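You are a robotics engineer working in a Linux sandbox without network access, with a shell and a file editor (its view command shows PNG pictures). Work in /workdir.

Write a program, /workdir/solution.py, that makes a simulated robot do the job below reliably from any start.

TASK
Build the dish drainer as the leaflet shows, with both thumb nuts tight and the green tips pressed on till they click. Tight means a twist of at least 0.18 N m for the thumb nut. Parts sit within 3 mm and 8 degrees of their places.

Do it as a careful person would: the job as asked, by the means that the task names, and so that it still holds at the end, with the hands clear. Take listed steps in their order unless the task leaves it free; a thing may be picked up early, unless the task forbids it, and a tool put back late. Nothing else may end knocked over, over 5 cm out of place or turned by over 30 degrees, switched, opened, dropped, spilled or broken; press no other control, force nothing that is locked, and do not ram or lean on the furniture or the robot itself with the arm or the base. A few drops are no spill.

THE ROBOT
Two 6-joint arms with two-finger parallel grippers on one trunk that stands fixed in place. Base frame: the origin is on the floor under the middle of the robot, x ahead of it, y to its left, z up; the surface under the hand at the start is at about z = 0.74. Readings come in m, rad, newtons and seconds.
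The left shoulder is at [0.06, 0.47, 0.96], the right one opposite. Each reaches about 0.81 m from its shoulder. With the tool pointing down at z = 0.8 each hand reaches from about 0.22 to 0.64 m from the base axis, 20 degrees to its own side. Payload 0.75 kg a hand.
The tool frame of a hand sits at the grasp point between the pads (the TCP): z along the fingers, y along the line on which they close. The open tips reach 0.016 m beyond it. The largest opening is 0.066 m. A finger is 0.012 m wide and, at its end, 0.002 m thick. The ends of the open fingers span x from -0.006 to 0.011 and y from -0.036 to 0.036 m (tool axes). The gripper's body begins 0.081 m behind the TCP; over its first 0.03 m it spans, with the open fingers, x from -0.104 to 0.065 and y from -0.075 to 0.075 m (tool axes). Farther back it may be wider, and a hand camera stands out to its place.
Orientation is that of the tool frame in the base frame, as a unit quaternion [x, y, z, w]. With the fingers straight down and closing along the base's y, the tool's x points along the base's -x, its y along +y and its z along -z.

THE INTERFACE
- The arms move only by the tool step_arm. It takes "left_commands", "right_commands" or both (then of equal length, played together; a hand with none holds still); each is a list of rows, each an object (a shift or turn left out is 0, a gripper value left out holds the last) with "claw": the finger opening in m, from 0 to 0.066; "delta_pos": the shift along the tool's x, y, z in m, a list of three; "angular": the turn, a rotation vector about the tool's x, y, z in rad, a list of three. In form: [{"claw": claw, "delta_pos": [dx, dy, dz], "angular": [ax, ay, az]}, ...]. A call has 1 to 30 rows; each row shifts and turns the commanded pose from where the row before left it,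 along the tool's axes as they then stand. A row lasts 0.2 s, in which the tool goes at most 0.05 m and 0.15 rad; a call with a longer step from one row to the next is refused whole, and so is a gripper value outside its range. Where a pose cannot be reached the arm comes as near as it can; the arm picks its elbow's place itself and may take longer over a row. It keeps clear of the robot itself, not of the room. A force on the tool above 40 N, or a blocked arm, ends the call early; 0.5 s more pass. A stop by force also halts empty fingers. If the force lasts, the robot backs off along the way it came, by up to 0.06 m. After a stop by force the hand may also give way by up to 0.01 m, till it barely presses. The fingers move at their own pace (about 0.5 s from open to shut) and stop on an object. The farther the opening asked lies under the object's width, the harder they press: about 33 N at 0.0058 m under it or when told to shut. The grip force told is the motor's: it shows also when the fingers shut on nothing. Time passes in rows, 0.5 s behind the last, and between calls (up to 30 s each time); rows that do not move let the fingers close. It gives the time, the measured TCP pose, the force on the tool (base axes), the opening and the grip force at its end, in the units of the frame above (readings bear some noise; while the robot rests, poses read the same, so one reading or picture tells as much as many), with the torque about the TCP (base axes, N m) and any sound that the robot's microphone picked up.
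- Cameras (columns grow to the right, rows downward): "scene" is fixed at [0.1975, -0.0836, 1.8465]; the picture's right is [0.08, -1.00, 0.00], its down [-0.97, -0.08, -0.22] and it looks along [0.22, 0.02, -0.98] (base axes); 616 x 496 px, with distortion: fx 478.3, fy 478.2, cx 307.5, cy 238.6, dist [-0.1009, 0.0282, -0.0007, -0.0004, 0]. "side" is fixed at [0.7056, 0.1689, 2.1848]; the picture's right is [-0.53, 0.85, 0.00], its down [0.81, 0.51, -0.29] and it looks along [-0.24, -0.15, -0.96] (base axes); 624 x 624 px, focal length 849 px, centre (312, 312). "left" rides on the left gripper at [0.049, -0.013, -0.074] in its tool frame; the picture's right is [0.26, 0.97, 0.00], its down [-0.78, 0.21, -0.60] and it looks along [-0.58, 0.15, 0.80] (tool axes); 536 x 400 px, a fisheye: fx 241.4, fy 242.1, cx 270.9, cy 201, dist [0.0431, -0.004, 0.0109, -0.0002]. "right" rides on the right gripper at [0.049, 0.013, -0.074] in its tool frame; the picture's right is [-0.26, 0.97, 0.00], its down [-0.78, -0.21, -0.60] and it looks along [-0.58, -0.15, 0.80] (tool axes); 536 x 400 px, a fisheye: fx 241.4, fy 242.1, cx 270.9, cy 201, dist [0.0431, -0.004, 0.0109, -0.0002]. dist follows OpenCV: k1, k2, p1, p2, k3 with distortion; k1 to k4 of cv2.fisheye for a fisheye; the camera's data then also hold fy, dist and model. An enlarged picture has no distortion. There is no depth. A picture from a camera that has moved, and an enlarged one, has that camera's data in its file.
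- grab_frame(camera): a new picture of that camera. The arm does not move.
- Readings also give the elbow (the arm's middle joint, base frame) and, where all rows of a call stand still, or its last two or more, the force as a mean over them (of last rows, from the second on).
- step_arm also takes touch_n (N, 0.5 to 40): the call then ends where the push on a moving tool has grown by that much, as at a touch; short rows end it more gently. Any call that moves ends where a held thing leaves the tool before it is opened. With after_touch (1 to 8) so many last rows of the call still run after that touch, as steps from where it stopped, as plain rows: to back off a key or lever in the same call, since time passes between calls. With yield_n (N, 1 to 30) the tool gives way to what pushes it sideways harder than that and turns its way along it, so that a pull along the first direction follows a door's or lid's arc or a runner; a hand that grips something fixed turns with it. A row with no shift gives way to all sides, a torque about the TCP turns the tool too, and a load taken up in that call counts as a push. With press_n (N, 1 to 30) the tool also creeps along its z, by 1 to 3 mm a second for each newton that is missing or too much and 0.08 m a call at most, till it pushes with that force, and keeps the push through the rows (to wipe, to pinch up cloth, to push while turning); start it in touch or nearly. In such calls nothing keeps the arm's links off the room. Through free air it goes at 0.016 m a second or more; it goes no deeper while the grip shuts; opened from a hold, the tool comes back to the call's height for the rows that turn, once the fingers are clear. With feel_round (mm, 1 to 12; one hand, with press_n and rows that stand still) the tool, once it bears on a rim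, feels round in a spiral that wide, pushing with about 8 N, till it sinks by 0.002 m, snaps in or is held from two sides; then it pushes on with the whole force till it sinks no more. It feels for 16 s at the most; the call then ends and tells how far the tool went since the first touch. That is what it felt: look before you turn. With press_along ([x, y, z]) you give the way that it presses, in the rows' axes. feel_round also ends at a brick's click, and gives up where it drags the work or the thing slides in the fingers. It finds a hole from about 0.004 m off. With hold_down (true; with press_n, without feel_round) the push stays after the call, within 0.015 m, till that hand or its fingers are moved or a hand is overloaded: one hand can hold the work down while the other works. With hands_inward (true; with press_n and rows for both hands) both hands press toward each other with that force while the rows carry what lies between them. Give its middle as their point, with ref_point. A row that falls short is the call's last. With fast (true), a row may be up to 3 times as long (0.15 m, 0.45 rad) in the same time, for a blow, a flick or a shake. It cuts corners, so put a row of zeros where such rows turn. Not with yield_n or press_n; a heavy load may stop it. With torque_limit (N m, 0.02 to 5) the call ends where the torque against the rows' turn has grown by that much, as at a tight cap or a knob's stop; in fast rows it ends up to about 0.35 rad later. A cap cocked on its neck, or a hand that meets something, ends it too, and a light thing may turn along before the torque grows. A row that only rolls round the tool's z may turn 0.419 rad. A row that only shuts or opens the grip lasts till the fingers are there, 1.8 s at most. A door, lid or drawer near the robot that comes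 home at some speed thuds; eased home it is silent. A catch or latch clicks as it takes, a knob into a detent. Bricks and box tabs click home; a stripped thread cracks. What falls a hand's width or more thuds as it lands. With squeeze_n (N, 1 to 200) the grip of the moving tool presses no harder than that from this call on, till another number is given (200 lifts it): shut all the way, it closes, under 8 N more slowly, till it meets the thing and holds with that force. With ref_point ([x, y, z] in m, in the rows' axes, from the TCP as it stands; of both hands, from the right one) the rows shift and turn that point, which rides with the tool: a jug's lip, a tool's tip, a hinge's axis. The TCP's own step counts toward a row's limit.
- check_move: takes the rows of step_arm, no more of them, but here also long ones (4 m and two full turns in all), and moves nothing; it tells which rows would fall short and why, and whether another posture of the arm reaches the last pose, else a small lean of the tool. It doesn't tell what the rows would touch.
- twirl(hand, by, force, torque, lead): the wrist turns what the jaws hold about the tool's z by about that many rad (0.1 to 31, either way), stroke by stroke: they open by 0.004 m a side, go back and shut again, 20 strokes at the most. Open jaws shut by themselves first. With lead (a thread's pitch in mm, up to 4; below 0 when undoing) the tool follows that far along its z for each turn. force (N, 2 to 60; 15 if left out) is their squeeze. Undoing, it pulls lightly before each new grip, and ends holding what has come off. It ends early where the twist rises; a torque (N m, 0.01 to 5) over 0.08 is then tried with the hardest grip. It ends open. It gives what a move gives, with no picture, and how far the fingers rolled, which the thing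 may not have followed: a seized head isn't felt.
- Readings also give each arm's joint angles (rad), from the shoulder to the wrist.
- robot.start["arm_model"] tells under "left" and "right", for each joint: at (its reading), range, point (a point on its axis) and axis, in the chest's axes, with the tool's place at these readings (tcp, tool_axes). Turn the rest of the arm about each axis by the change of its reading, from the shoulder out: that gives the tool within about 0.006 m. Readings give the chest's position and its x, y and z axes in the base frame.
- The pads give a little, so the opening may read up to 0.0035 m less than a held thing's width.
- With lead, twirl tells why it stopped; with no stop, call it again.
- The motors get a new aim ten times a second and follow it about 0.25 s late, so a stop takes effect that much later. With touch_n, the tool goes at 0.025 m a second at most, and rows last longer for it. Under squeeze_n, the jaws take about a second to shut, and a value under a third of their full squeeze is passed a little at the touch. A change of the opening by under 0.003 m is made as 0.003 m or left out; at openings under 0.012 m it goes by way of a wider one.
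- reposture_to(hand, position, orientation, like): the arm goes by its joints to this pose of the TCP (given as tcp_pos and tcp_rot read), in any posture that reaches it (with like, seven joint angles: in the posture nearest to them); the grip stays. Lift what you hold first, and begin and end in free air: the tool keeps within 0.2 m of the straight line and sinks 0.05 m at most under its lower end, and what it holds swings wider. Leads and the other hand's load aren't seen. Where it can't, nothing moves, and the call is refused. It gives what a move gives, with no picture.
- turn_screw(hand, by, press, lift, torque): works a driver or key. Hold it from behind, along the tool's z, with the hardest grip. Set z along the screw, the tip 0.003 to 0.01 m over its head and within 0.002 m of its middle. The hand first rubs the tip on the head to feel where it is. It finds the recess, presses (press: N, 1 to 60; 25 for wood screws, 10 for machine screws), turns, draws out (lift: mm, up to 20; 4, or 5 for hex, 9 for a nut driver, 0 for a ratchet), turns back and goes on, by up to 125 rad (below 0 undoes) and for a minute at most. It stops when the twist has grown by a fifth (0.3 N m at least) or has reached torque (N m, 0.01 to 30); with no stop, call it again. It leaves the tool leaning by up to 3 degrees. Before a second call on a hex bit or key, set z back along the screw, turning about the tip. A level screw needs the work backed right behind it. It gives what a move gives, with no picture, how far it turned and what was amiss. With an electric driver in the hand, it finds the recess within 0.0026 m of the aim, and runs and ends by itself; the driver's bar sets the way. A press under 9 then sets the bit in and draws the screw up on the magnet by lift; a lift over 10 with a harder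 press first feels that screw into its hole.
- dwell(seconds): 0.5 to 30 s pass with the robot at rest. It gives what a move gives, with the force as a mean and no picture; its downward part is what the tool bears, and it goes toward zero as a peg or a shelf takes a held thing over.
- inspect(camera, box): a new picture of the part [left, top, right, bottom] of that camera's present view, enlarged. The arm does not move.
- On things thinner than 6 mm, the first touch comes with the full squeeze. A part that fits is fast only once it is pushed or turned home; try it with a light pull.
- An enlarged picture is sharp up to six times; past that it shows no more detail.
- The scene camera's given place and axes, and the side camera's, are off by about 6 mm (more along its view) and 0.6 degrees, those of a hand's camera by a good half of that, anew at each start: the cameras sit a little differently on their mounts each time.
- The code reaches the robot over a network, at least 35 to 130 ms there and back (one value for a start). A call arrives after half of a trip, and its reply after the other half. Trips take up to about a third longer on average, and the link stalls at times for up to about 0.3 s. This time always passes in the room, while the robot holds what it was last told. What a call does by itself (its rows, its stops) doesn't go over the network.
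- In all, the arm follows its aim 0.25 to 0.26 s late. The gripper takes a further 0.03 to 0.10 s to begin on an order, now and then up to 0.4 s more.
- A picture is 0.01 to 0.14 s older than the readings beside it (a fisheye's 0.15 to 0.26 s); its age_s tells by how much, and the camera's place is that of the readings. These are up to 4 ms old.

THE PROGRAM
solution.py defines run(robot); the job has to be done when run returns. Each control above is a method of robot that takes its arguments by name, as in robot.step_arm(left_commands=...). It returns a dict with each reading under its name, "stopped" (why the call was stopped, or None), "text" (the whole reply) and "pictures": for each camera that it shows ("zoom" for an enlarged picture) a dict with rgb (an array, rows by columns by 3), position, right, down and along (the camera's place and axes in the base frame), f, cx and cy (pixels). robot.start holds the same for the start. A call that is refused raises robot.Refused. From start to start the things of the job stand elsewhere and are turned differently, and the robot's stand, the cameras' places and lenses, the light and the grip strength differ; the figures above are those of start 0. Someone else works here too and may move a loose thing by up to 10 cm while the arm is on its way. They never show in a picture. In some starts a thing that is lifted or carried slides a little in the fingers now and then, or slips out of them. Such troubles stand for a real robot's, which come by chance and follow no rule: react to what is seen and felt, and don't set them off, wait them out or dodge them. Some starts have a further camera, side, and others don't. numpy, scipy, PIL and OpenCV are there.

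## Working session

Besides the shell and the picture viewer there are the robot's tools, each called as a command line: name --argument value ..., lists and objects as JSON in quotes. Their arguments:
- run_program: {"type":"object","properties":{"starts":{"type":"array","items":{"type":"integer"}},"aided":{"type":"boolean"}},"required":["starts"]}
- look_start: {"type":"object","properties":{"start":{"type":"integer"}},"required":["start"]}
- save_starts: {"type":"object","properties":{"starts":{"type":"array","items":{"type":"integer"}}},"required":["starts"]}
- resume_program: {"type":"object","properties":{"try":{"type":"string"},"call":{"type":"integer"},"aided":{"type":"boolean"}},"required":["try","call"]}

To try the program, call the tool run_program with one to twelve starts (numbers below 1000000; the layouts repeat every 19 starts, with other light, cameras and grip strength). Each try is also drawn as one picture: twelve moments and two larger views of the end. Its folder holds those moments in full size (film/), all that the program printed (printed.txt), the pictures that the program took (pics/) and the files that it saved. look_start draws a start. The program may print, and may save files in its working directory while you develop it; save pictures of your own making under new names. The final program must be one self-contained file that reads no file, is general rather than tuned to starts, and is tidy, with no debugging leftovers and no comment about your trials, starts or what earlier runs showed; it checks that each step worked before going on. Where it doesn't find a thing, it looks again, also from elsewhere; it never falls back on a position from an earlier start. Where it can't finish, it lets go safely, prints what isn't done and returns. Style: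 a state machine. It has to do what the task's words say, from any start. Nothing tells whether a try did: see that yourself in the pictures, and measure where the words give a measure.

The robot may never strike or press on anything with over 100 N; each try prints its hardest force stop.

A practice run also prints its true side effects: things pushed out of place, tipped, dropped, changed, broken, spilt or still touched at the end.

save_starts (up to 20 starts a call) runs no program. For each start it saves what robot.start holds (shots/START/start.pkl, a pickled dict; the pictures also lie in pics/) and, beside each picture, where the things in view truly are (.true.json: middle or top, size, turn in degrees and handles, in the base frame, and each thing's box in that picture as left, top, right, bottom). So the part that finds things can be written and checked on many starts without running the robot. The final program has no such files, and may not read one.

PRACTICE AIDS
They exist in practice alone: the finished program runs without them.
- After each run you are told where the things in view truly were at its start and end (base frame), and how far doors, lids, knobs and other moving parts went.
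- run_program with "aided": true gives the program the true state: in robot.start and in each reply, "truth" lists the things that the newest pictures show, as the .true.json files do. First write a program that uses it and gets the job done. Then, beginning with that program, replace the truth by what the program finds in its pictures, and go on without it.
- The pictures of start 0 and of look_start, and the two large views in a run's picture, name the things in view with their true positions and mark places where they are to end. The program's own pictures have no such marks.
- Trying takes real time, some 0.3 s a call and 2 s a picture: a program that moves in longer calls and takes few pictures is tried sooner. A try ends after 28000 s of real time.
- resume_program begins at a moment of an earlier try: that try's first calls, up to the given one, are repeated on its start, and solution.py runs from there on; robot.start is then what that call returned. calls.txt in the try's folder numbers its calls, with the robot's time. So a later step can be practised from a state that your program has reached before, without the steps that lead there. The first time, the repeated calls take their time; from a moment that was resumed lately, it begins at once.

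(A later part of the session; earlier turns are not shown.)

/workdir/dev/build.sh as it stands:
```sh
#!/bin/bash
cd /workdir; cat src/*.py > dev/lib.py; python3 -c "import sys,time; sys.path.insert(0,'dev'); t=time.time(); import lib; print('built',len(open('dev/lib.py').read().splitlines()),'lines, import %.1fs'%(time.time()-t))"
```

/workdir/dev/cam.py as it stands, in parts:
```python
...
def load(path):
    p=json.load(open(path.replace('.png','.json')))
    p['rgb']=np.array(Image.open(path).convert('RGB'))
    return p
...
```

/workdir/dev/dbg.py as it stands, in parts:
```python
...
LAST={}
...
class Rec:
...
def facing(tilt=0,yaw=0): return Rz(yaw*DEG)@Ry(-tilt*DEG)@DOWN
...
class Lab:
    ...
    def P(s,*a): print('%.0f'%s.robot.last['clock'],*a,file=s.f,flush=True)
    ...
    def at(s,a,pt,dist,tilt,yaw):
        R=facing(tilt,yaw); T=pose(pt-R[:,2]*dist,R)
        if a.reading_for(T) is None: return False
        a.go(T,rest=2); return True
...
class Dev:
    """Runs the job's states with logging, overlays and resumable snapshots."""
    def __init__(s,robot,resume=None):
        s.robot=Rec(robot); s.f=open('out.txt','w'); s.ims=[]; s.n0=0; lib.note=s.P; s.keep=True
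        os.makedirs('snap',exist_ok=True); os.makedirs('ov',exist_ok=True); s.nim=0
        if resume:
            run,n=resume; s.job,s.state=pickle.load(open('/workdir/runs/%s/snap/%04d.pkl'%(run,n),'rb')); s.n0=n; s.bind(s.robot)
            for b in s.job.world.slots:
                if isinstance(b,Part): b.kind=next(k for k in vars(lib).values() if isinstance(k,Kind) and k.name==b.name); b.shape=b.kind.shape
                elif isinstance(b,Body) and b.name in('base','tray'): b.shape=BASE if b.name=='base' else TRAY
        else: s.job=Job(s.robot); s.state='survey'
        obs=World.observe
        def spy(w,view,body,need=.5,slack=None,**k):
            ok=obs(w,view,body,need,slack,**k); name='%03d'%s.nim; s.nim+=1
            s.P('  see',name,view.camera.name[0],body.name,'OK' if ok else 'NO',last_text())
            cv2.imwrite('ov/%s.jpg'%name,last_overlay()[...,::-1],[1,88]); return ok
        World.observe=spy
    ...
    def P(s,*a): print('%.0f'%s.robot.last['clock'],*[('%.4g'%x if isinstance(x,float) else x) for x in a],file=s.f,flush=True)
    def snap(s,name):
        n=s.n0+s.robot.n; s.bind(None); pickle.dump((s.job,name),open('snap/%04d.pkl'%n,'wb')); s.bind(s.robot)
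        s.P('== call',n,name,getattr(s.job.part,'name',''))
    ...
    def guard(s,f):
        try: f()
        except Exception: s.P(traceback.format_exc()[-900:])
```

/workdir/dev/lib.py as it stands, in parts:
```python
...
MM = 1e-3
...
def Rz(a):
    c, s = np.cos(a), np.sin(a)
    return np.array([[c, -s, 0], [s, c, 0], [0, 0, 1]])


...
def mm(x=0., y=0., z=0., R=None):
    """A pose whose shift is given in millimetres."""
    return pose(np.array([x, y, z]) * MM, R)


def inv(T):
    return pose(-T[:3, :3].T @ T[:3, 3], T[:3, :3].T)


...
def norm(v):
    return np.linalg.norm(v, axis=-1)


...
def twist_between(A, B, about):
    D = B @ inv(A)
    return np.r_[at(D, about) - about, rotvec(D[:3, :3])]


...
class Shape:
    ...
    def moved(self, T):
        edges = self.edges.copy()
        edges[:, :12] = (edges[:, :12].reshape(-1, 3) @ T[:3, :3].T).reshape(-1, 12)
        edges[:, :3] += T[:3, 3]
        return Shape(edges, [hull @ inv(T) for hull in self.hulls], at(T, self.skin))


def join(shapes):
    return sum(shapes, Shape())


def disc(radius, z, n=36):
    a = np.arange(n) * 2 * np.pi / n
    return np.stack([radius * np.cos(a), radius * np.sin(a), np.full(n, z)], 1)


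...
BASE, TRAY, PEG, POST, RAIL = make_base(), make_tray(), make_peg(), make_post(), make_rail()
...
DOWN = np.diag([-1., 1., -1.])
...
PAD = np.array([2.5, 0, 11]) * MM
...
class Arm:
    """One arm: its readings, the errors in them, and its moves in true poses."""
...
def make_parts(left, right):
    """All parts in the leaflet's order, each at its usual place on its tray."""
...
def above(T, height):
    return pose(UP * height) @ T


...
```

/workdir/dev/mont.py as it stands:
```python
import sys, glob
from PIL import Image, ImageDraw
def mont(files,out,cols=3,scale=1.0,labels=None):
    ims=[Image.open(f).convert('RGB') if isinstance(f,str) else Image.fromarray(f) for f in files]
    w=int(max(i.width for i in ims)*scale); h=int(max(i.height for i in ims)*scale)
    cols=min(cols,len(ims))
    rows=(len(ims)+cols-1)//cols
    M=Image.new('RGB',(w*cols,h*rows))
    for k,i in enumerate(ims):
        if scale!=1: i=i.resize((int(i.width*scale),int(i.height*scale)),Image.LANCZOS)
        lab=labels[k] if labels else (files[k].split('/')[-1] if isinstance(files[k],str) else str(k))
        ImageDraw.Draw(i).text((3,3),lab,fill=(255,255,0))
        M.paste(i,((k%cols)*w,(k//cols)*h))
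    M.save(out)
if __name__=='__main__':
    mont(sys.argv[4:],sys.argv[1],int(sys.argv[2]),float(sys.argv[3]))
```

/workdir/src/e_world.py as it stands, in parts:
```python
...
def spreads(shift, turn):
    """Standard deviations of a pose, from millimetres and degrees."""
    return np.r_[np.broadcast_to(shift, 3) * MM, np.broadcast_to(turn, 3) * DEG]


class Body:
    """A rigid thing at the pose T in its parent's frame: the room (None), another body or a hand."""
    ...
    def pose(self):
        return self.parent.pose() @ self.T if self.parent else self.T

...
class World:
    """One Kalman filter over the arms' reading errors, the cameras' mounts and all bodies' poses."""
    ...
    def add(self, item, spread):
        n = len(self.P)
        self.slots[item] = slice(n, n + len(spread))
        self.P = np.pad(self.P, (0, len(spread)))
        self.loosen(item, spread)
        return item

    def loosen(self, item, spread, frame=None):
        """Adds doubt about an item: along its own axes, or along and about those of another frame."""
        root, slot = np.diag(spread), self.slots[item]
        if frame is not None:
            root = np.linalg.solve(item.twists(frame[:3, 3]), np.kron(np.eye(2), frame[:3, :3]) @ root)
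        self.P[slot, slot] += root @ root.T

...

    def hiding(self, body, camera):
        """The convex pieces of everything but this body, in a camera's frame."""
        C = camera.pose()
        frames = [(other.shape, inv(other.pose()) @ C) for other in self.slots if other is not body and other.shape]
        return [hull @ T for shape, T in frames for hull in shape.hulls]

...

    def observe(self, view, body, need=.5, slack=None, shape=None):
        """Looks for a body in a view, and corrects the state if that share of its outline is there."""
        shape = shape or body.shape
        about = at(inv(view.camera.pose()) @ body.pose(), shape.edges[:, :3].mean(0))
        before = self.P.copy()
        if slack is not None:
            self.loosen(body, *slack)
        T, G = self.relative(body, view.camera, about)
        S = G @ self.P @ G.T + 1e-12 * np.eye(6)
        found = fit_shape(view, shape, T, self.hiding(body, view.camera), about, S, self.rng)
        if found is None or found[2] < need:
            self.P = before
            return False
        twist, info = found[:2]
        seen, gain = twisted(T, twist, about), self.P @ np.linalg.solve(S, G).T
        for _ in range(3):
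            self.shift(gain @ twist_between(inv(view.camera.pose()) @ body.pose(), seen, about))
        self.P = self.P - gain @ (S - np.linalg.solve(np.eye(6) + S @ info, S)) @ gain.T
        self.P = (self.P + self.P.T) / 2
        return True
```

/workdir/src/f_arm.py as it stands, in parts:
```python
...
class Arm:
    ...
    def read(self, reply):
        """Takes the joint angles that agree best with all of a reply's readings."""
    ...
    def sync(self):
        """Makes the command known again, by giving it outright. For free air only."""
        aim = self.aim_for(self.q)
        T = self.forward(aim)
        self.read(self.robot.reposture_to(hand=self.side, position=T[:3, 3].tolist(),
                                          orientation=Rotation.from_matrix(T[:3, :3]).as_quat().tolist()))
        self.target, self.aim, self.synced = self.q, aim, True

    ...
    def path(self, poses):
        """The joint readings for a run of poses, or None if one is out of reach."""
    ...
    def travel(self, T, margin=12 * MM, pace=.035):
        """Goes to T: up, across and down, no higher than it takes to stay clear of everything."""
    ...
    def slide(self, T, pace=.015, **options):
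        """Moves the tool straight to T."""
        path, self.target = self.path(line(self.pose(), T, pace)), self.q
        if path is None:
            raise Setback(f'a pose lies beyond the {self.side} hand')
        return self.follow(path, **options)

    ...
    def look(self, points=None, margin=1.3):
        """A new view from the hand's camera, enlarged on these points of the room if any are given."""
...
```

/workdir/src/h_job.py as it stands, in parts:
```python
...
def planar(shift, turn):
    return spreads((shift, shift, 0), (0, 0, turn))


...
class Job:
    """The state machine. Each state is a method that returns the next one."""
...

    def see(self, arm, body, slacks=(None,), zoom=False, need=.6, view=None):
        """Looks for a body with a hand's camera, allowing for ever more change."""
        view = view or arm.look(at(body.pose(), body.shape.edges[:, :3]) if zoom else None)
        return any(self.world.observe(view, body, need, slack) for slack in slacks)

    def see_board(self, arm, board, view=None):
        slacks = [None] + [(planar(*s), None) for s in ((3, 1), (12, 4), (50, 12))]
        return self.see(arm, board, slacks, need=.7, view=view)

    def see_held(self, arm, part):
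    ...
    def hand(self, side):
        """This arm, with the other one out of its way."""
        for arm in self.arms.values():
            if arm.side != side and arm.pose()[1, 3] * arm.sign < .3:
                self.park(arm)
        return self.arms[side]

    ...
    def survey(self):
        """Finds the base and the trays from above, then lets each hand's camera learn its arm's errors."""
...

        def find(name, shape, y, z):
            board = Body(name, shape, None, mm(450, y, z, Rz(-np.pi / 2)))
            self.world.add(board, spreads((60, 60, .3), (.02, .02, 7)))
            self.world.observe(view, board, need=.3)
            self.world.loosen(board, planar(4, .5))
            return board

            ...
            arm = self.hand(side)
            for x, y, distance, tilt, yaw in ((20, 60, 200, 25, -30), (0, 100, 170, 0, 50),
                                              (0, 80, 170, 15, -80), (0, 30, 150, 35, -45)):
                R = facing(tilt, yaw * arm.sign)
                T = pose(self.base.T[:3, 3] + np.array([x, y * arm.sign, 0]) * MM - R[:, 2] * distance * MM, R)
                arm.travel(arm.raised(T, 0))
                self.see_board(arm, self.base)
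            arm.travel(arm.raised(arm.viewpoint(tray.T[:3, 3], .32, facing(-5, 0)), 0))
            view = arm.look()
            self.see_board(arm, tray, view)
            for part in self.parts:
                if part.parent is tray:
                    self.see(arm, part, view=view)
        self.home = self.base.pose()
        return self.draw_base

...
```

```bash
cd /workdir; for s in 0 3; do grep -v "left \[" runs/017_start$s/out.txt | sed -n '8,200p' | cut -c1-150 | tail -42; done; cat dev/ov.py
```

```text
21   see 008 l cup NO sh 0.50 n 140 d [-0.3 -0.6 -0.2] [ 1.1 -0.1  0. ]
21   see 009 l divider OK sh 0.91 n 77 d [-0.3 -1.  -0.7] [ 0.1 -0.3  0.3]
21   see 010 l hoop OK sh 0.85 n 91 d [ 0.  -0.2 -0. ] [-0.2  0.1 -0.2]
21   see 011 l hoop OK sh 0.94 n 99 d [-0.1 -0.1  0.1] [-0.3  0.2  0.1]
21   see 012 l hoop OK sh 0.83 n 117 d [ 0.  -0.1 -0. ] [-0.3 -0.   0.3]
21   see 013 l hoop OK sh 0.80 n 118 d [ 0.1  0.  -0.1] [-0.3 -0.1  0.4]
21   see 014 l hoop OK sh 0.83 n 64 d [ 0.3 -0.1 -0.1] [-0.   0.2  0.2]
28   see 015 r base OK sh 1.00 n 294 d [  2.   -2.7 -13.4] [ 1.1 -0.4  3. ]
33   see 016 r base OK sh 0.98 n 202 d [ 1.4 -1.1  1.5] [-0.2 -0.1 -0.1]
38   see 017 r base OK sh 0.99 n 310 d [-1.  -1.2 -1.3] [-0.   0.1  0. ]
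41   see 018 r base OK sh 0.98 n 323 d [ 1.4 -0.6 -0. ] [0.1 0.1 0. ]
45   see 019 r tray OK sh 0.78 n 86 d [-3.3 -1.1  0.7] [ 0.2  0.1 -0.4]
45   see 020 r post OK sh 0.84 n 82 d [-0.5 -0.   0. ] [0.  0.1 0.1]
45   see 021 r post OK sh 0.65 n 81 d [-0.5 -0.2 -0. ] [-0.2 -0.7  2. ]
45   see 022 r rail OK sh 0.91 n 122 d [-0.8  0.3  0.4] [ 0.  -0.2  0.1]
45   see 023 r thumb nut OK sh 1.00 n 39 d [-1.1  0.5  0.1] [0.4 0.  0.3]
45   see 024 r thumb nut OK sh 0.76 n 39 d [-1.   0.4  0.2] [ 0.  -0.3 -0.1]
45   see 025 r peg OK sh 0.76 n 53 d [ 0.3 -0.6 -0.4] [0.3 1.3 0.7]
45   see 026 r peg OK sh 0.62 n 59 d [-0.2 -0.2 -0.1] [-0.5 -0.  -0.1]
45   see 027 r peg OK sh 0.87 n 64 d [0.1 0.2 0.2] [-0.5  0.1  0.4]
45   see 028 r peg OK sh 0.91 n 65 d [-0.1  0.   0. ] [-0.4 -0.1  0. ]
45   see 029 r tip OK sh 0.74 n 49 d [-0.1 -0.9 -0.4] [-0.5 -0.2 -0. ]
45   see 030 r tip NO sh 0.58 n 49 d [-1.  -1.2 -0.7] [-0.2  0.4  0.2]
45   see 031 r tip OK sh 0.93 n 49 d [-0.5 -1.1 -0.5] [-1.  -0.8 -0.2]
45   see 032 r tip OK sh 0.80 n 49 d [-0.4 -0.4 -0.1] [ 0.1 -1.8 -0.1]
45 == call 23 draw_base 
50   see 033 r base OK sh 0.97 n 290 d [-0.3  1.4  0.1] [-0.3  0.   0. ]
56 pins [0.73 1.   2.28] [ 2.1  3.2 -0.7]
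58   see 034 r base OK sh 0.99 n 276 d [ 0.4 -0.5 -0.1] [0.  0.1 0.1]
65 pins [-0.26  0.68 -0.84] [-4.1 -3.9 -1. ]
66 width 0.058 19.6
83   see 035 r base OK sh 0.99 n 286 d [ 0.3  0.8 -1.1] [-0.1  0.1 -0. ]
83 base [0.48 1.34 0.31 0.   0.   0.55]
83 == call 50 None 
83 grasp [ 0.   2.5 96. ] 0
89   see 036 r post OK sh 0.96 n 79 d [-0.2 -0.9  0.5] [ 0.1  0.3 -1.6]
93 at [-1.36 -0.36 -1.94 -0.07  0.37  0.17]
94 width 13 32.5 [ 3.3  1.1 -0.5]
97   see 037 r post OK sh 0.87 n 78 d [-0.6 -0.8  1.4] [ 0.3  0.8 -0.6]
97 held [-0.99 -0.03 -0.21 -0.47 -0.01 -0.72] 13
103   see 038 r base OK sh 0.99 n 137 d [-0.9  0.   0.1] [ 0.  -0.1  0. ]
103 == call 59 None 
21   see 009 l divider OK sh 0.90 n 77 d [-0.3 -0.9 -0.5] [-0.  -0.2  0.1]
21   see 010 l hoop OK sh 0.82 n 109 d [ 0.1 -0.2  0. ] [-0.3 -0.4 -0.3]
21   see 011 l hoop OK sh 0.90 n 99 d [ 0.2 -0.1  0.1] [-0.3  0.3  0.2]
21   see 012 l hoop OK sh 0.83 n 120 d [ 0.2 -0.1  0. ] [-0.3 -0.1  0.2]
21   see 013 l hoop OK sh 0.79 n 96 d [ 0.3 -0.1 -0.1] [-0.3 -0.1  0.1]
21   see 014 l hoop NO sh 0.59 n 43 d [ 0.2 -0.2 -0.1] [0.2 0.  0.2]
28   see 015 r base OK sh 0.99 n 305 d [-8.2  0.4 -4.5] [ 1.9 -2.2  4.3]
32   see 016 r base OK sh 0.99 n 214 d [-2.3  3.2  6.8] [-0.4 -0.3 -0.1]
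37   see 017 r base OK sh 1.00 n 323 d [-0.8 -2.  -0.3] [ 0.4 -0.1 -0.1]
40   see 018 r base OK sh 0.97 n 340 d [-0.  -1.1  0.2] [ 0.2 -0.  -0. ]
44   see 019 r tray NO sh 0.43 n 91 d [ 1.8 -0.2  1. ] [ 0.1  0.  -0.1]
44   see 020 r tray NO sh 0.46 n 96 d [ 2.2 -0.3  0.8] [ 0.1  0.  -0.1]
44   see 021 r tray NO sh 0.66 n 67 d [-28.3   4.8   4.7] [ 0.1 -0.1 -0.2]
44   see 022 r tray NO sh 0.65 n 67 d [-28.3   4.8   4.6] [ 0.1 -0.  -0.2]
44   see 023 r post NO sh 0.23 n 79 d [ -5.3 -13.6  -6.8] [-0.8  0.5  0.4]
44   see 024 r post OK sh 0.65 n 58 d [-27.4   3.6   3.4] [ 0.6 -0.2  1.1]
44   see 025 r rail OK sh 0.91 n 99 d [-7.2  4.1  4.4] [-0.2 -0.1 -0.9]
44   see 026 r thumb nut OK sh 0.91 n 39 d [-3.5  0.4 -0.4] [0.1 0.2 0.3]
44   see 027 r thumb nut OK sh 0.85 n 39 d [-1.8  0.5  0.1] [-0.1 -0.2  0.5]
44   see 028 r peg OK sh 0.68 n 53 d [-0.2  0.2 -0.1] [0.2 0.9 0.4]
44   see 029 r peg OK sh 0.71 n 59 d [-0.1 -0.4  0.1] [-0.5  0.5  0.1]
44   see 030 r peg OK sh 0.84 n 65 d [-0.2 -0.2 -0. ] [-0.7  0.1  0.1]
44   see 031 r peg OK sh 0.90 n 65 d [ 0.  -0.   0.2] [-0.8  0.2  0. ]
44   see 032 r tip OK sh 0.67 n 49 d [-0.8 -1.3 -0.6] [-0.1  0.2  0.1]
44   see 033 r tip OK sh 0.75 n 49 d [-0.7 -0.7 -0.2] [-0.2 -0.4 -0.1]
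44   see 034 r tip OK sh 0.83 n 49 d [-0.7 -1.1 -0.5] [-0.4 -0.8 -0.8]
44   see 035 r tip OK sh 0.74 n 49 d [-0.3 -1.  -0.2] [-0.9 -0.3  0.5]
44 == call 23 draw_base 
49   see 036 r base OK sh 0.97 n 311 d [1.  1.5 0.2] [-0.3 -0.  -0.1]
56 pins [2.33 1.35 0.72] [3.  3.2 0.3]
58 width 0.058 21
85   see 037 r base OK sh 0.96 n 299 d [ 0.2  0.9 -0.4] [-0.2  0.  -0.1]
85 base [-0.67  1.9   0.11  0.   -0.    0.75]
85 == call 56 None 
85 grasp [ 0.   2.5 96. ] 0
90   see 038 r post OK sh 0.94 n 81 d [ 0.8 -1.7 -0.8] [-0.3 -0.5 -0.1]
94 at [ 0.4  -0.87 -0.89 -0.02  0.05 -0.2 ]
96 width 13.1 21.2 [3.5 1.1 0.3]
98   see 039 r post OK sh 0.88 n 82 d [-0.3 -0.3  1.7] [-0.1  1.1 -0.4]
98 held [-0.27  0.36  0.65 -0.46 -0.32 -1.13] 12.9
104   see 040 r base OK sh 0.99 n 164 d [-0.9 -0.5 -0.3] [ 0.1 -0.  -0. ]
104 == call 65 None 
import sys,cv2; sys.path.insert(0,'/workdir/dev'); from mont import mont
run=sys.argv[1]; ims=[cv2.imread('/workdir/runs/%s/ov/%03d.jpg'%(run,int(k)))[...,::-1].copy() for k in sys.argv[2:]]
mont(ims,'/workdir/pics/m.png',min(4,len(ims)),.7 if len(ims)>3 else .9)
```

```bash
cd /workdir; python3 dev/ov.py 017_start3 19 21 24; head -8 runs/017_start3/out.txt | cut -c1-120
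```

```text
0 == call 0 survey 
0   see 000 s base OK sh 1.00 n 247 d [-19.8   5.4  -4.4] [-0.1 -0.2  0.2]
0   see 001 s tray OK sh 0.97 n 134 d [25.4 11.1 -7.3] [-0.4 -0.2 -0.5]
0   see 002 s tray OK sh 0.71 n 116 d [33.2 31.  -9. ] [0.1 0.8 3.1]
5   see 003 l base OK sh 0.97 n 295 d [-9.5  3.  -3.2] [ 0.9 -0.4 -2.5]
9   see 004 l base OK sh 1.00 n 210 d [-6.5  3.8  3.7] [ 0.1 -0.1 -0.2]
14   see 005 l base OK sh 0.99 n 333 d [ 0.5 -0.3 -0.1] [ 0.2 -0.1  0.1]
17   see 006 l base OK sh 0.97 n 341 d [ 0.1  0.4 -0. ] [-0.   0.1 -0.2]
```

View /workdir/pics/m.png

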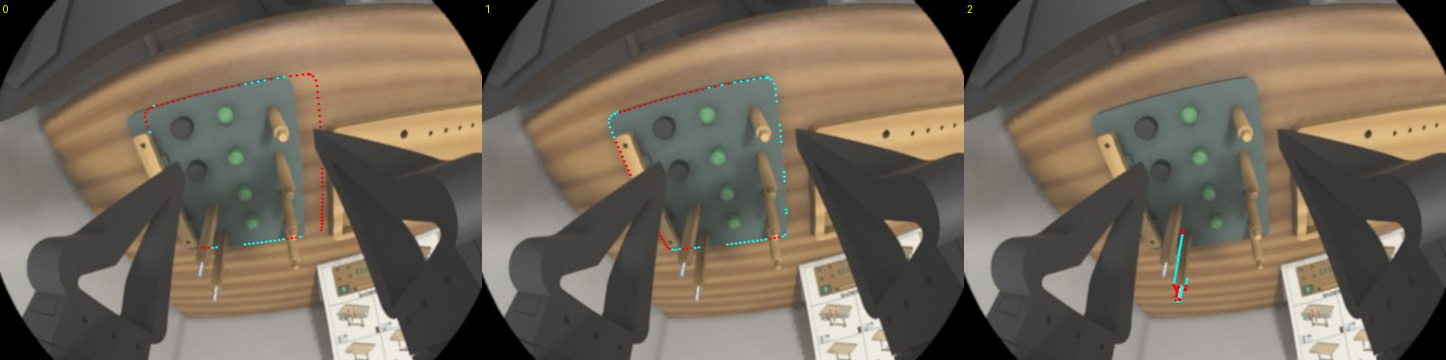

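```bash
cd /workdir; python3 - <<'E'
p='src/e_world.py'; s=open(p).read()
s=s.replace('''    def hiding(self, body, camera):
        """The convex pieces of everything but this body, in a camera's frame."""
        C = camera.pose()
        frames = [(other.shape, inv(other.pose()) @ C) for other in self.slots if other is not body and other.shape]''','''    def hiding(self, skip, camera):
        """The convex pieces of everything but these bodies, in a camera's frame."""
        C = camera.pose()
        frames = [(other.shape, inv(other.pose()) @ C) for other in self.slots if other not in skip and other.shape]''')
s=s.replace('''    def observe(self, view, body, need=.5, slack=None, shape=None):
        """Looks for a body in a view, and corrects the state if that share of its outline is there."""
        shape = shape or body.shape
''','''    def observe(self, view, body, need=.5, slack=None, riders=()):
        """Looks for a body and what rides on it, and corrects the state if that share of the outline is there."""
        shape = body.shape + join(rider.shape.moved(rider.T) for rider in riders)
''')
s=s.replace("self.hiding(body, view.camera)","self.hiding([body, *riders], view.camera)")
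open(p,'w').write(s)
p='src/h_job.py'; s=open(p).read()
s=s.replace('''    def see(self, arm, body, slacks=(None,), zoom=False, need=.6, view=None):''','''    def see(self, arm, body, slacks=(None,), zoom=False, need=.6, view=None, riders=()):''')
s=s.replace("observe(view, body, need, slack) for","observe(view, body, need, slack, riders=riders) for")
s=s.replace('''        return self.see(arm, board, slacks, need=.7, view=view)
''','''        if board is self.base:
            return self.see(arm, board, slacks, need=.7, view=view)
        return self.see(arm, board, slacks[2:], need=.6, view=view, riders=self.riders(board))

    def riders(self, body):
        return [part for part in self.parts if part.parent is body]
''')
old=s[s.index("        def find(name, shape, y, z):"):s.index("        for arm in self.arms.values():\n            arm.sync()")]
new='''        def board(name, shape, y, z):
            body = Body(name, shape, None, mm(450, y, z, Rz(-np.pi / 2)))
            return self.world.add(body, spreads((60, 60, .3), (.02, .02, 7)))

        self.base = board('base', BASE, 0, 765)
        self.world.observe(view, self.base, need=.3)
        self.trays = {side: board('tray', TRAY, self.base.T[1, 3] / MM + 320 * arm.sign, 760)
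                      for side, arm in self.arms.items()}
        self.parts = [self.world.add(part, spreads((1.5, 1.5, .2), (1, 1, 2))) for part in make_parts(*self.trays.values())]
        for tray in self.trays.values():
            self.world.observe(view, tray, need=.3, riders=self.riders(tray))
        self.world.loosen(self.base, planar(4, .5))
'''
s=s.replace(old,new)
s=s.replace('''            view = arm.look()
            self.see_board(arm, tray, view)
            for part in self.parts:
                if part.parent is tray:
                    self.see(arm, part, view=view)
''','''            self.see_board(arm, tray)
''')
open(p,'w').write(s)
E
dev/build.sh
cat > dev/s7.py <<'E'
import sys,pickle,time; sys.path.insert(0,'/workdir/dev')
from dbg import *
lay=pickle.load(open('/workdir/dev/layouts.pkl','rb'))
class R: pass
for k in range(19):
    r=R(); r.start=pickle.load(open('/workdir/shots/%d/start.pkl'%k,'rb')); j=Job(r); t=time.time()
    try: j.survey()
    except AttributeError: pass
    L=lay[k]; 
    if k==0: print(L if not isinstance(L,dict) else L.keys())
    T=list(L.values()) if isinstance(L,dict) else L
    print(k,'%.1fs'%(time.time()-t),*[(twist_between(A,b.pose(),A[:3,3])*[1e3,1e3,0,0,0,57])[[0,1,5]].round(1) for A,b in zip(T,[j.base,*j.trays.values()])])
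E
python3 dev/s7.py
```

```text
built 1121 lines, import 0.5s
[array([[ 0.04,  1.  ,  0.  ,  0.46],
       [-1.  ,  0.04,  0.  ,  0.01],
       [ 0.  , -0.  ,  1.  ,  0.76],
       [ 0.  ,  0.  ,  0.  ,  1.  ]]), array([[-0.  ,  1.  ,  0.  ,  0.48],
       [-1.  , -0.  , -0.  ,  0.33],
       [-0.  , -0.  ,  1.  ,  0.76],
       [ 0.  ,  0.  ,  0.  ,  1.  ]]), array([[ 0.03,  1.  , -0.  ,  0.45],
       [-1.  ,  0.03,  0.  , -0.32],
       [ 0.  ,  0.  ,  1.  ,  0.76],
       [ 0.  ,  0.  ,  0.  ,  1.  ]])]
0 0.5s [-0.9 -3.5  0.1] [-2.  -2.5 -0. ] [-1.7 -4.3  0.2]
1 0.5s [-0.6 -1.3 -0. ] [-0.9 -0.6 -0.3] [-1.1 -1.9  0.1]
2 0.5s [-1.2 -0.4 -0. ] [-1.7  0.4 -0.1] [-2.  -0.4  0.2]
3 0.5s [ 0.7  0.9 -0. ] [ 0.5  1.3 -0.2] [-0.   0.8  0.1]
4 0.5s [ 3.6  0.4 -0. ] [3.6 0.6 0.1] [ 3.2  0.7 -0.1]
5 0.5s [-1.1  0.7  0. ] [-1.4  0.4 -0. ] [-1.3  0.3  0. ]
6 0.6s [0.3 1.9 0. ] [-0.3  2.  -0.1] [0.4 1.9 0.3]
7 0.5s [-2.2 -0.8  0.1] [-3.1 -0.9 -0.1] [ -1.9 -30.5   0.2]
8 0.6s [-0.9  0.2 -0. ] [-0.8  0.3 -0. ] [-1.2 -0.1  0.1]
9 0.5s [-1.9  1.2 -0.1] [-1.7  1.7 -0.1] [-2.6  0.9  0.1]
10 0.5s [ 2.3  2.5 -0. ] [ 2.5  2.9 -0. ] [ 1.4  3.1 -0.1]
11 0.5s [-3.1  1.7  0. ] [-3.4  1.3 -0.1] [-3.6  2.   0.1]
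12 0.5s [-0.9 -0.  -0. ] [-1.2 -0.1 -0.2] [-1.6 -0.   0.1]
13 0.5s [ 2.  -1.7  0. ] [ 1.7 -1.2  0.1] [ 2.1 -1.9  0. ]
14 0.5s [ 0.2  0.4 -0. ] [ 0.1  0.  -0.1] [-0.1  0.5 -0.1]
15 0.5s [-0.2  0.8  0. ] [-0.3  0.4 -0.1] [-0.8  0.7 -0.2]
16 0.5s [-1.6 -0.8 -0. ] [-1.9 -0.6 -0.3] [-1.9 -1.7  0.1]
17 0.5s [-0. -0. -0.] [-0.3  0.  -0.1] [-0.8  0.  -0. ]
18 0.5s [-1.1  0.6 -0. ] [-1.4  0.3 -0.2] [-1.3  0.8  0. ]
```

```bash
cd /workdir; cat > dev/s7.py <<'E'
import sys,pickle,time; sys.path.insert(0,'/workdir/dev')
from dbg import *
import dbg
lay=pickle.load(open('/workdir/dev/layouts.pkl','rb'))
class R: pass
obs=World.observe; SH=[]
def spy(w,*a,**k):
    ok=obs(w,*a,**k); SH.append(round(LAST['r'][2],2)); return ok
World.observe=spy
for k in range(19):
  out=[]
  for seed in range(3):
    r=R(); r.start=pickle.load(open('/workdir/shots/%d/start.pkl'%k,'rb')); j=Job(r); j.world.rng=np.random.default_rng(seed); SH.clear()
    try: j.survey()
    except AttributeError: pass
    e=max(norm((A[:2,3]-b.pose()[:2,3]))*1e3 for A,b in zip(lay[k],[j.base,*j.trays.values()]))
    out.append('%s %.0f'%(' '.join('%.2f'%x for x in SH),e))
  print(k,' | '.join(out))
E
python3 dev/s7.py
```

```text
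0 0.94 0.80 0.82 5 | 0.94 0.80 0.81 5 | 0.94 0.80 0.82 5
1 1.00 0.72 0.83 2 | 1.00 0.72 0.83 2 | 1.00 0.72 0.83 2
2 1.00 0.81 0.80 2 | 1.00 0.81 0.79 2 | 1.00 0.81 0.80 2
3 1.00 0.90 0.84 1 | 1.00 0.90 0.84 1 | 1.00 0.90 0.84 1
4 0.77 0.80 0.87 4 | 0.77 0.81 0.87 4 | 0.77 0.80 0.87 4
5 0.98 0.92 0.88 1 | 0.98 0.92 0.88 1 | 0.98 0.92 0.88 1
6 0.99 0.78 0.75 2 | 0.99 0.78 0.76 2 | 0.99 0.79 0.76 2
7 0.79 0.85 0.87 31 | 0.79 0.85 0.87 30 | 0.79 0.85 0.87 31
8 0.97 0.82 0.84 1 | 0.97 0.83 0.84 1 | 0.97 0.82 0.84 1
9 0.99 0.77 0.87 3 | 0.99 0.76 0.86 3 | 0.99 0.77 0.86 3
10 1.00 0.80 0.86 4 | 1.00 0.80 0.86 4 | 1.00 0.80 0.86 4
11 0.77 0.88 0.84 4 | 0.77 0.89 0.84 4 | 0.77 0.89 0.84 4
12 0.99 0.82 0.79 2 | 0.99 0.82 0.80 2 | 0.99 0.82 0.79 2
13 0.85 0.69 0.84 3 | 0.85 0.69 0.84 3 | 0.85 0.69 0.84 3
14 0.99 0.92 0.80 0 | 0.99 0.92 0.80 0 | 0.99 0.92 0.80 0
15 0.97 0.90 0.87 1 | 0.97 0.90 0.87 1 | 0.97 0.90 0.87 1
16 0.99 0.75 0.85 3 | 0.99 0.75 0.85 3 | 0.99 0.75 0.85 3
17 1.00 0.79 0.75 1 | 1.00 0.79 0.76 1 | 1.00 0.79 0.75 1
18 0.81 0.83 0.88 1 | 0.81 0.83 0.88 2 | 0.81 0.83 0.88 1
```

```bash
cd /workdir; python3 - <<'E'
p='dev/dbg.py'; s=open(p).read()
s=s.replace("        if resume:\n            run,n=resume;","        s.no=int(os.getcwd().split('start')[-1].split('_')[0].split('-')[0])\n        if resume:\n            if isinstance(resume,list): resume=next(r for r in resume if r[0].split('start')[1].split('_')[0]==str(s.no))\n            run,n=resume;")
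s+='''
def tw(A,B,p=None): return twist_between(A,B,A[:3,3] if p is None else p)*[1e3,1e3,1e3,57.3,57.3,57.3]
'''
open(p,'w').write(s)
E
cat > solution.py <<'E'
import sys; sys.path.insert(0,'/workdir/dev')
from dbg import *
def run(robot):
    d=Dev(robot,[('017_start0',59),('017_start3',65)]); j=d.job; w=j.world
    arm=j.arms['right']; part=j.parts[1]
    def entry(): return above(j.base.pose()@part.seat,.015)
    def sight():
        pts=at(entry(),np.vstack([disc(20,0,8),disc(8,35,8)])*MM)
        v=arm.look(pts); d.keep=False
        a=w.observe(v,j.base,.5,(planar(.3,.1),)); b=w.observe(v,part,.5,(spreads((.5,.1,.5),(.2,1,.2)),arm.pose()@pose(PAD)))
        return tw(entry(),part.pose())
    def f():
        d.P('grip',arm.grip)
        for k in range(14):
            arm.slide(above(entry(),.005)@inv(part.T),.005)
            e=sight(); d.P('hover',e)
            arm.slide(above(entry(),-.006)@inv(part.T),.002)
            e=tw(entry(),part.pose()); d.P('down read',e,arm.force)
            e=sight(); d.P('down seen',e,'IN' if e[2]<-3 else 'out')
        d.snap(None)
    d.guard(f)
E
```

```text
(no output)
```

resume_program --try "017_start0" --call 59

```text
start 0: the program ran to its end; ended at 162 s after 56 calls; force stops 0; side effects: dryer post0 is still touched; picture: runs/018_start0/film.png
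truly, at the start (base frame, m): dish drainer base middle [0.457, 0.007, 0.752], turned -87.0 degrees; plate hoop middle [0.418, 0.415, 0.793], turned -90.0 degrees; plate hoop middle [0.418, 0.371, 0.793], turned -90.0 degrees; plate hoop middle [0.418, 0.327, 0.793], turned -90.0 degrees; plate hoop middle [0.418, 0.283, 0.793], turned -90.0 degrees; plate hoop middle [0.418, 0.239, 0.793], turned -90.0 degrees; bottle peg middle [0.354, -0.245, 0.801], turned -88.0 degrees; bottle peg middle [0.416, -0.243, 0.801], turned -88.0 degrees; bottle peg middle [0.478, -0.24, 0.801], turned -88.0 degrees; bottle peg middle [0.54, -0.238, 0.801], turned -88.0 degrees; rail post middle [0.553, -0.352, 0.818], turned -88.0 degrees; rail post middle [0.493, -0.355, 0.818], turned -88.0 degrees; cloth rail middle [0.456, -0.416, 0.774], turned 2.0 degrees; cutlery cup middle [0.558, 0.38, 0.8], turned -90.0 degrees; cup divider middle [0.555, 0.265, 0.795], turned 0.0 degrees; peg tip middle [0.346, -0.303, 0.771], turned -88.0 degrees
truly, at the end (base frame, m): dish drainer base middle [0.368, -0.007, 0.752], turned -103.0 degrees; plate hoop middle [0.418, 0.415, 0.793], turned -90.0 degrees; plate hoop middle [0.418, 0.371, 0.793], turned -90.0 degrees; plate hoop middle [0.418, 0.327, 0.793], turned -90.0 degrees; plate hoop middle [0.418, 0.283, 0.793], turned -90.0 degrees; plate hoop middle [0.418, 0.239, 0.793], turned -90.0 degrees; bottle peg middle [0.354, -0.245, 0.801], turned -88.0 degrees; bottle peg middle [0.416, -0.243, 0.801], turned -88.0 degrees; bottle peg middle [0.478, -0.24, 0.801], turned -88.0 degrees; bottle peg middle [0.54, -0.238, 0.801], turned -88.0 degrees; rail post middle [0.441, -0.067, 0.838], turned -13.0 degrees; rail post middle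 [0.493, -0.355, 0.818], turned -88.0 degrees; cloth rail middle [0.456, -0.416, 0.774], turned 2.0 degrees; cutlery cup middle [0.558, 0.38, 0.8], turned -90.0 degrees; cup divider middle [0.555, 0.265, 0.795], turned 0.0 degrees; peg tip middle [0.346, -0.303, 0.771], turned -88.0 degrees
```

```bash
cd /workdir; grep -v "see " runs/018_start0/out.txt | cut -c1-150; grep "see " runs/018_start0/out.txt | head -8;  python3 dev/ov.py 018_start0 0 1 3
```

```text
103 grip 32.3
105 hover [ 0.36 -1.74  5.65 -0.38 -0.22 -0.59]
107 down read [ 2.02  2.42  0.    0.54 -0.63 -0.19] [1.2 1.4 6.5]
107 down seen [-0.14 -2.34 -0.39 -2.41  0.68 -0.31] out
110 hover [-0.74 -1.57 -0.37 -0.44  0.29 -0.24]
112 down read [-0.85 -0.37 -6.13 -0.09  0.01 -0.2 ] [-0.2  0.3 -0.8]
112 down seen [ 0.06  0.96 -5.91  0.1  -0.42 -0.22] IN
114 hover [-0.95 -1.03  1.84  0.09 -0.34 -0.02]
116 down read [-0.1   1.02 -2.96  0.24 -0.36  0.1 ] [0.9 2.  0.2]
116 down seen [-0.07  0.68 -2.9   0.25 -0.38  0.05] out
118 hover [-1.34 -0.58  1.74  0.21 -0.3   0.08]
120 down read [ 0.02  0.6  -4.01  0.14 -0.24  0.11] [-3.7 -2.7 -0.8]
120 down seen [-0.14  0.23 -3.95  0.15 -0.25  0.11] IN
122 hover [-1.19 -0.49  0.06 -0.07  0.13  0.17]
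124 down read [-0.09 -0.07 -4.55  0.17 -0.12  0.15] [5.6 5.6 0.6]
124 down seen [-0.27  0.01 -4.52  0.15 -0.07  0.13] IN
126 hover [-1.74 -1.19  1.78 -0.07  0.22  0.13]
129 down read [ 0.85  1.58  0.18  0.48 -0.35  0.07] [-3.  -2.8  1. ]
129 down seen [-0.71  0.34 -0.15 -1.06  0.85  0.07] out
130 hover [-1.8  -1.4   0.08 -0.33  0.16 -0.3 ]
133 down read [-0.09  0.88 -0.36  0.21 -0.29 -0.28] [0.5 1.4 3.8]
133 down seen [-0.65  0.25 -0.28 -0.6   0.23 -0.31] out
135 hover [-1.22 -1.9   1.55 -0.35  0.31  0.23]
137 down read [ 0.63  2.4  -0.05  0.47 -0.41 -0.1 ] [3.6 5.2 7.9]
137 down seen [-0.65  0.14 -0.07 -2.3   0.55 -0.13] out
139 hover [-0.64 -1.41  0.16 -0.53  0.34 -0.09]
141 down read [ 0.51  1.95 -0.09  0.18 -0.31 -0.09] [1.6 2.  6.3]
141 down seen [ 0.25  0.13 -0.66 -1.52  0.16 -0.06] out
143 hover [-1.48 -1.82 -0.6  -0.53  0.33 -0.02]
145 down read [-0.6   1.86 -0.96  0.36 -0.22 -0.08] [-0.1  0.5  1.8]
145 down seen [-1.97 -2.23 -0.24 -2.26  0.46 -0.1 ] out
147 hover [-2.13 -2.17  0.5  -0.57  0.16  0.19]
150 down read [-0.41  2.72 -0.07  0.6  -0.32 -0.02] [-3.3 -1.1  3.6]
150 down seen [-1.26  0.48  0.32 -2.19  0.5  -0.06] out
151 hover [-1.39 -3.12  0.48 -0.34  0.13 -0.05]
154 down read [ 1.91  1.53  0.11  0.22 -0.42 -0.07] [-2.7 -2.5  4.5]
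154 down seen [ 1.38 -0.11  0.16 -1.59  0.14 -0.12] out
156 hover [-1.35 -3.07  0.51 -0.44  0.01  0.15]
158 down read [ 0.68  0.94  0.65  0.41 -0.4   0.13] [-1.1 -0.1  1. ]
158 down seen [ 1.    0.49 -0.26  0.13 -0.33  0.12] out
160 hover [-1.64 -1.33  1.07  0.    0.03  0.06]
162 down read [ 0.35  1.34 -0.22  0.5  -0.31  0.08] [-4.4 -3.2  0.9]
162 down seen [ 0.23  0.2  -0.77 -0.02 -0.24 -0.04] out
162 == call 115 None 
105   see 000 r base OK sh 1.00 n 11 d [ 0.2  0.1 -0.2] [-0. -0. -0.]
105   see 001 r post OK sh 0.94 n 38 d [0.  0.1 0.1] [ 0.  -0.7  0.3]
107   see 002 r base OK sh 0.65 n 19 d [0.1 0.1 0.1] [-0. -0.  0.]
107   see 003 r post OK sh 0.91 n 40 d [ 0.1 -0.5  0.2] [ 3.2 -0.3 -0.1]
110   see 004 r base OK sh 1.00 n 6 d [ 0.1 -0.  -0. ] [ 0. -0.  0.]
110   see 005 r post OK sh 0.91 n 40 d [-0.  -0.3  0.3] [ 0.  -0.1  0. ]
112   see 006 r base OK sh 0.64 n 13 d [-0.3 -1.  -0.4] [ 0.1 -0.   0. ]
112   see 007 r post OK sh 0.92 n 31 d [-0.  -0.   0.1] [-0.3 -0.3 -0.1]
```

View /workdir/pics/m.png

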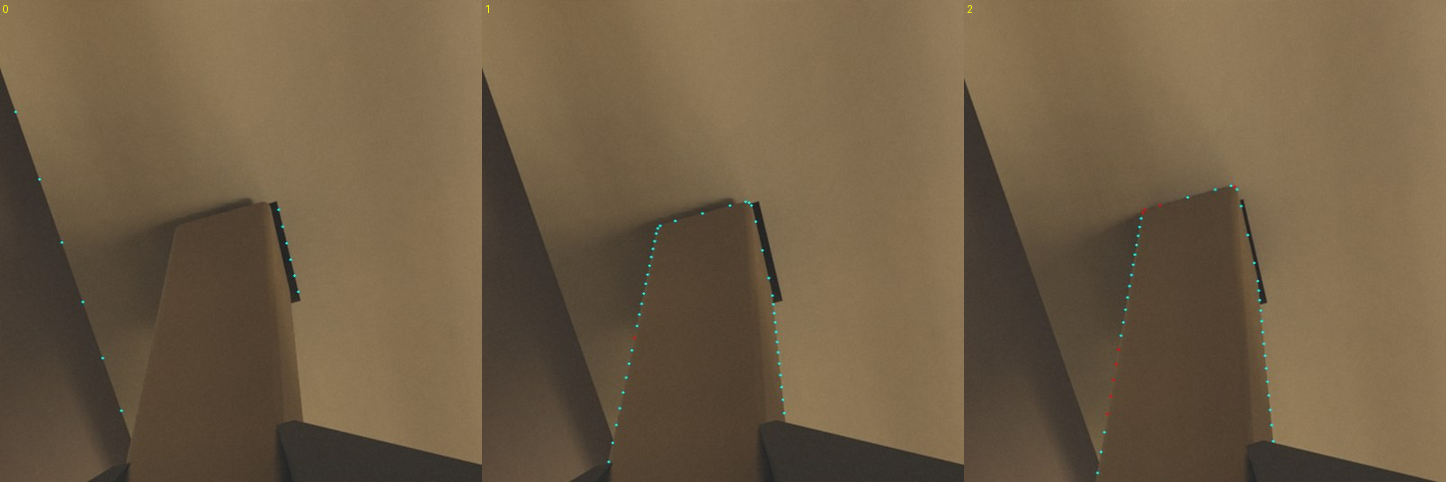

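```bash
cd /workdir; cat > solution.py <<'E'
import sys; sys.path.insert(0,'/workdir/dev')
from dbg import *
def run(robot):
    w=World(); r=Rec(robot); A=[Arm(r,w,s) for s in('left','right')]; w.arms=A; D=[]
    rng=np.random.default_rng(1)
    for a in A: a.sync()
    A[0].travel(pose((.31,.45,1.03),DOWN))
    a=A[1]
    for reach,ti in((.3,0),(.42,0),(.55,0),(.6,20)):
        T=pose((.06+reach*.8,-.47+reach*.6,.93 if reach<.5 else .9),facing(ti,37))
        a.travel(T)
        for k in range(32):
            dz=(-1)**k*rng.choice([2,3,5,8])*MM; rest=(2,5)[k//2%2]
            G=pose(np.r_[rng.normal(size=2)*MM*(0,3)[k//4%2],dz])@T; q0=a.q
            a.slide(G,.003,rest=rest); D.append((reach,rest,q0,a.target,a.q,a.torques))
    pickle.dump(D,open('D.pkl','wb'))
E
```

```text
(no output)
```

run_program --starts '[0,1]'

```text
start 0: the program ran to its end; ended at 313 s after 135 calls; force stops 0; side effects: none; picture: runs/019_start0/film.png
truly, at the start (base frame, m): dish drainer base middle [0.457, 0.007, 0.752], turned -87.0 degrees; plate hoop middle [0.418, 0.415, 0.793], turned -90.0 degrees; plate hoop middle [0.418, 0.371, 0.793], turned -90.0 degrees; plate hoop middle [0.418, 0.327, 0.793], turned -90.0 degrees; plate hoop middle [0.418, 0.283, 0.793], turned -90.0 degrees; plate hoop middle [0.418, 0.239, 0.793], turned -90.0 degrees; bottle peg middle [0.354, -0.245, 0.801], turned -88.0 degrees; bottle peg middle [0.416, -0.243, 0.801], turned -88.0 degrees; bottle peg middle [0.478, -0.24, 0.801], turned -88.0 degrees; bottle peg middle [0.54, -0.238, 0.801], turned -88.0 degrees; rail post middle [0.553, -0.352, 0.818], turned -88.0 degrees; rail post middle [0.493, -0.355, 0.818], turned -88.0 degrees; cloth rail middle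 [0.456, -0.416, 0.774], turned 2.0 degrees; cutlery cup middle [0.558, 0.38, 0.8], turned -90.0 degrees; cup divider middle [0.555, 0.265, 0.795], turned 0.0 degrees; peg tip middle [0.346, -0.303, 0.771], turned -88.0 degrees
truly, at the end (base frame, m): dish drainer base middle [0.457, 0.007, 0.752], turned -87.0 degrees; plate hoop middle [0.418, 0.415, 0.793], turned -90.0 degrees; plate hoop middle [0.418, 0.371, 0.793], turned -90.0 degrees; plate hoop middle [0.418, 0.327, 0.793], turned -90.0 degrees; plate hoop middle [0.418, 0.283, 0.793], turned -90.0 degrees; plate hoop middle [0.418, 0.239, 0.793], turned -90.0 degrees; bottle peg middle [0.354, -0.245, 0.801], turned -88.0 degrees; bottle peg middle [0.416, -0.243, 0.801], turned -88.0 degrees; bottle peg middle [0.478, -0.24, 0.801], turned -88.0 degrees; bottle peg middle [0.54, -0.238, 0.801], turned -88.0 degrees; rail post middle [0.553, -0.352, 0.818], turned -88.0 degrees; rail post middle [0.493, -0.355, 0.818], turned -88.0 degrees; cloth rail middle [0.456, -0.416, 0.774], turned 2.0 degrees; cutlery cup middle [0.558, 0.38, 0.8], turned -90.0 degrees; cup divider middle [0.555, 0.265, 0.795], turned 0.0 degrees; peg tip middle [0.346, -0.303, 0.771], turned -88.0 degrees

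start 1: the program ran to its end; ended at 297 s after 135 calls; force stops 0; side effects: none; picture: runs/019_start1/film.png
truly, at the start (base frame, m): dish drainer base middle [0.4, 0.015, 0.752], turned -92.0 degrees; plate hoop middle [0.368, 0.415, 0.793], turned -90.0 degrees; plate hoop middle [0.368, 0.371, 0.793], turned -90.0 degrees; plate hoop middle [0.368, 0.327, 0.793], turned -90.0 degrees; plate hoop middle [0.368, 0.283, 0.793], turned -90.0 degrees; plate hoop middle [0.368, 0.239, 0.793], turned -90.0 degrees; bottle peg middle [0.335, -0.248, 0.801], turned -90.0 degrees; bottle peg middle [0.397, -0.248, 0.801], turned -90.0 degrees; bottle peg middle [0.459, -0.248, 0.801], turned -90.0 degrees; bottle peg middle [0.521, -0.247, 0.801], turned -90.0 degrees; rail post middle [0.53, -0.362, 0.818], turned -90.0 degrees; rail post middle [0.47, -0.363, 0.818], turned -90.0 degrees; cloth rail middle [0.43, -0.423, 0.774], turned 0.0 degrees; cutlery cup middle [0.508, 0.38, 0.8], turned -90.0 degrees; cup divider middle [0.505, 0.265, 0.795], turned 0.0 degrees; peg tip middle [0.325, -0.305, 0.771], turned -90.0 degrees
truly, at the end (base frame, m): dish drainer base middle [0.4, 0.015, 0.752], turned -92.0 degrees; plate hoop middle [0.368, 0.415, 0.793], turned -90.0 degrees; plate hoop middle [0.368, 0.371, 0.793], turned -90.0 degrees; plate hoop middle [0.368, 0.327, 0.793], turned -90.0 degrees; plate hoop middle [0.368, 0.283, 0.793], turned -90.0 degrees; plate hoop middle [0.368, 0.239, 0.793], turned -90.0 degrees; bottle peg middle [0.335, -0.248, 0.801], turned -90.0 degrees; bottle peg middle [0.397, -0.248, 0.801], turned -90.0 degrees; bottle peg middle [0.459, -0.248, 0.801], turned -90.0 degrees; bottle peg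 middle [0.521, -0.247, 0.801], turned -90.0 degrees; rail post middle [0.53, -0.362, 0.818], turned -90.0 degrees; rail post middle [0.47, -0.363, 0.818], turned -90.0 degrees; cloth rail middle [0.43, -0.423, 0.774], turned 0.0 degrees; cutlery cup middle [0.508, 0.38, 0.8], turned -90.0 degrees; cup divider middle [0.505, 0.265, 0.795], turned 0.0 degrees; peg tip middle [0.325, -0.305, 0.771], turned -90.0 degrees
```

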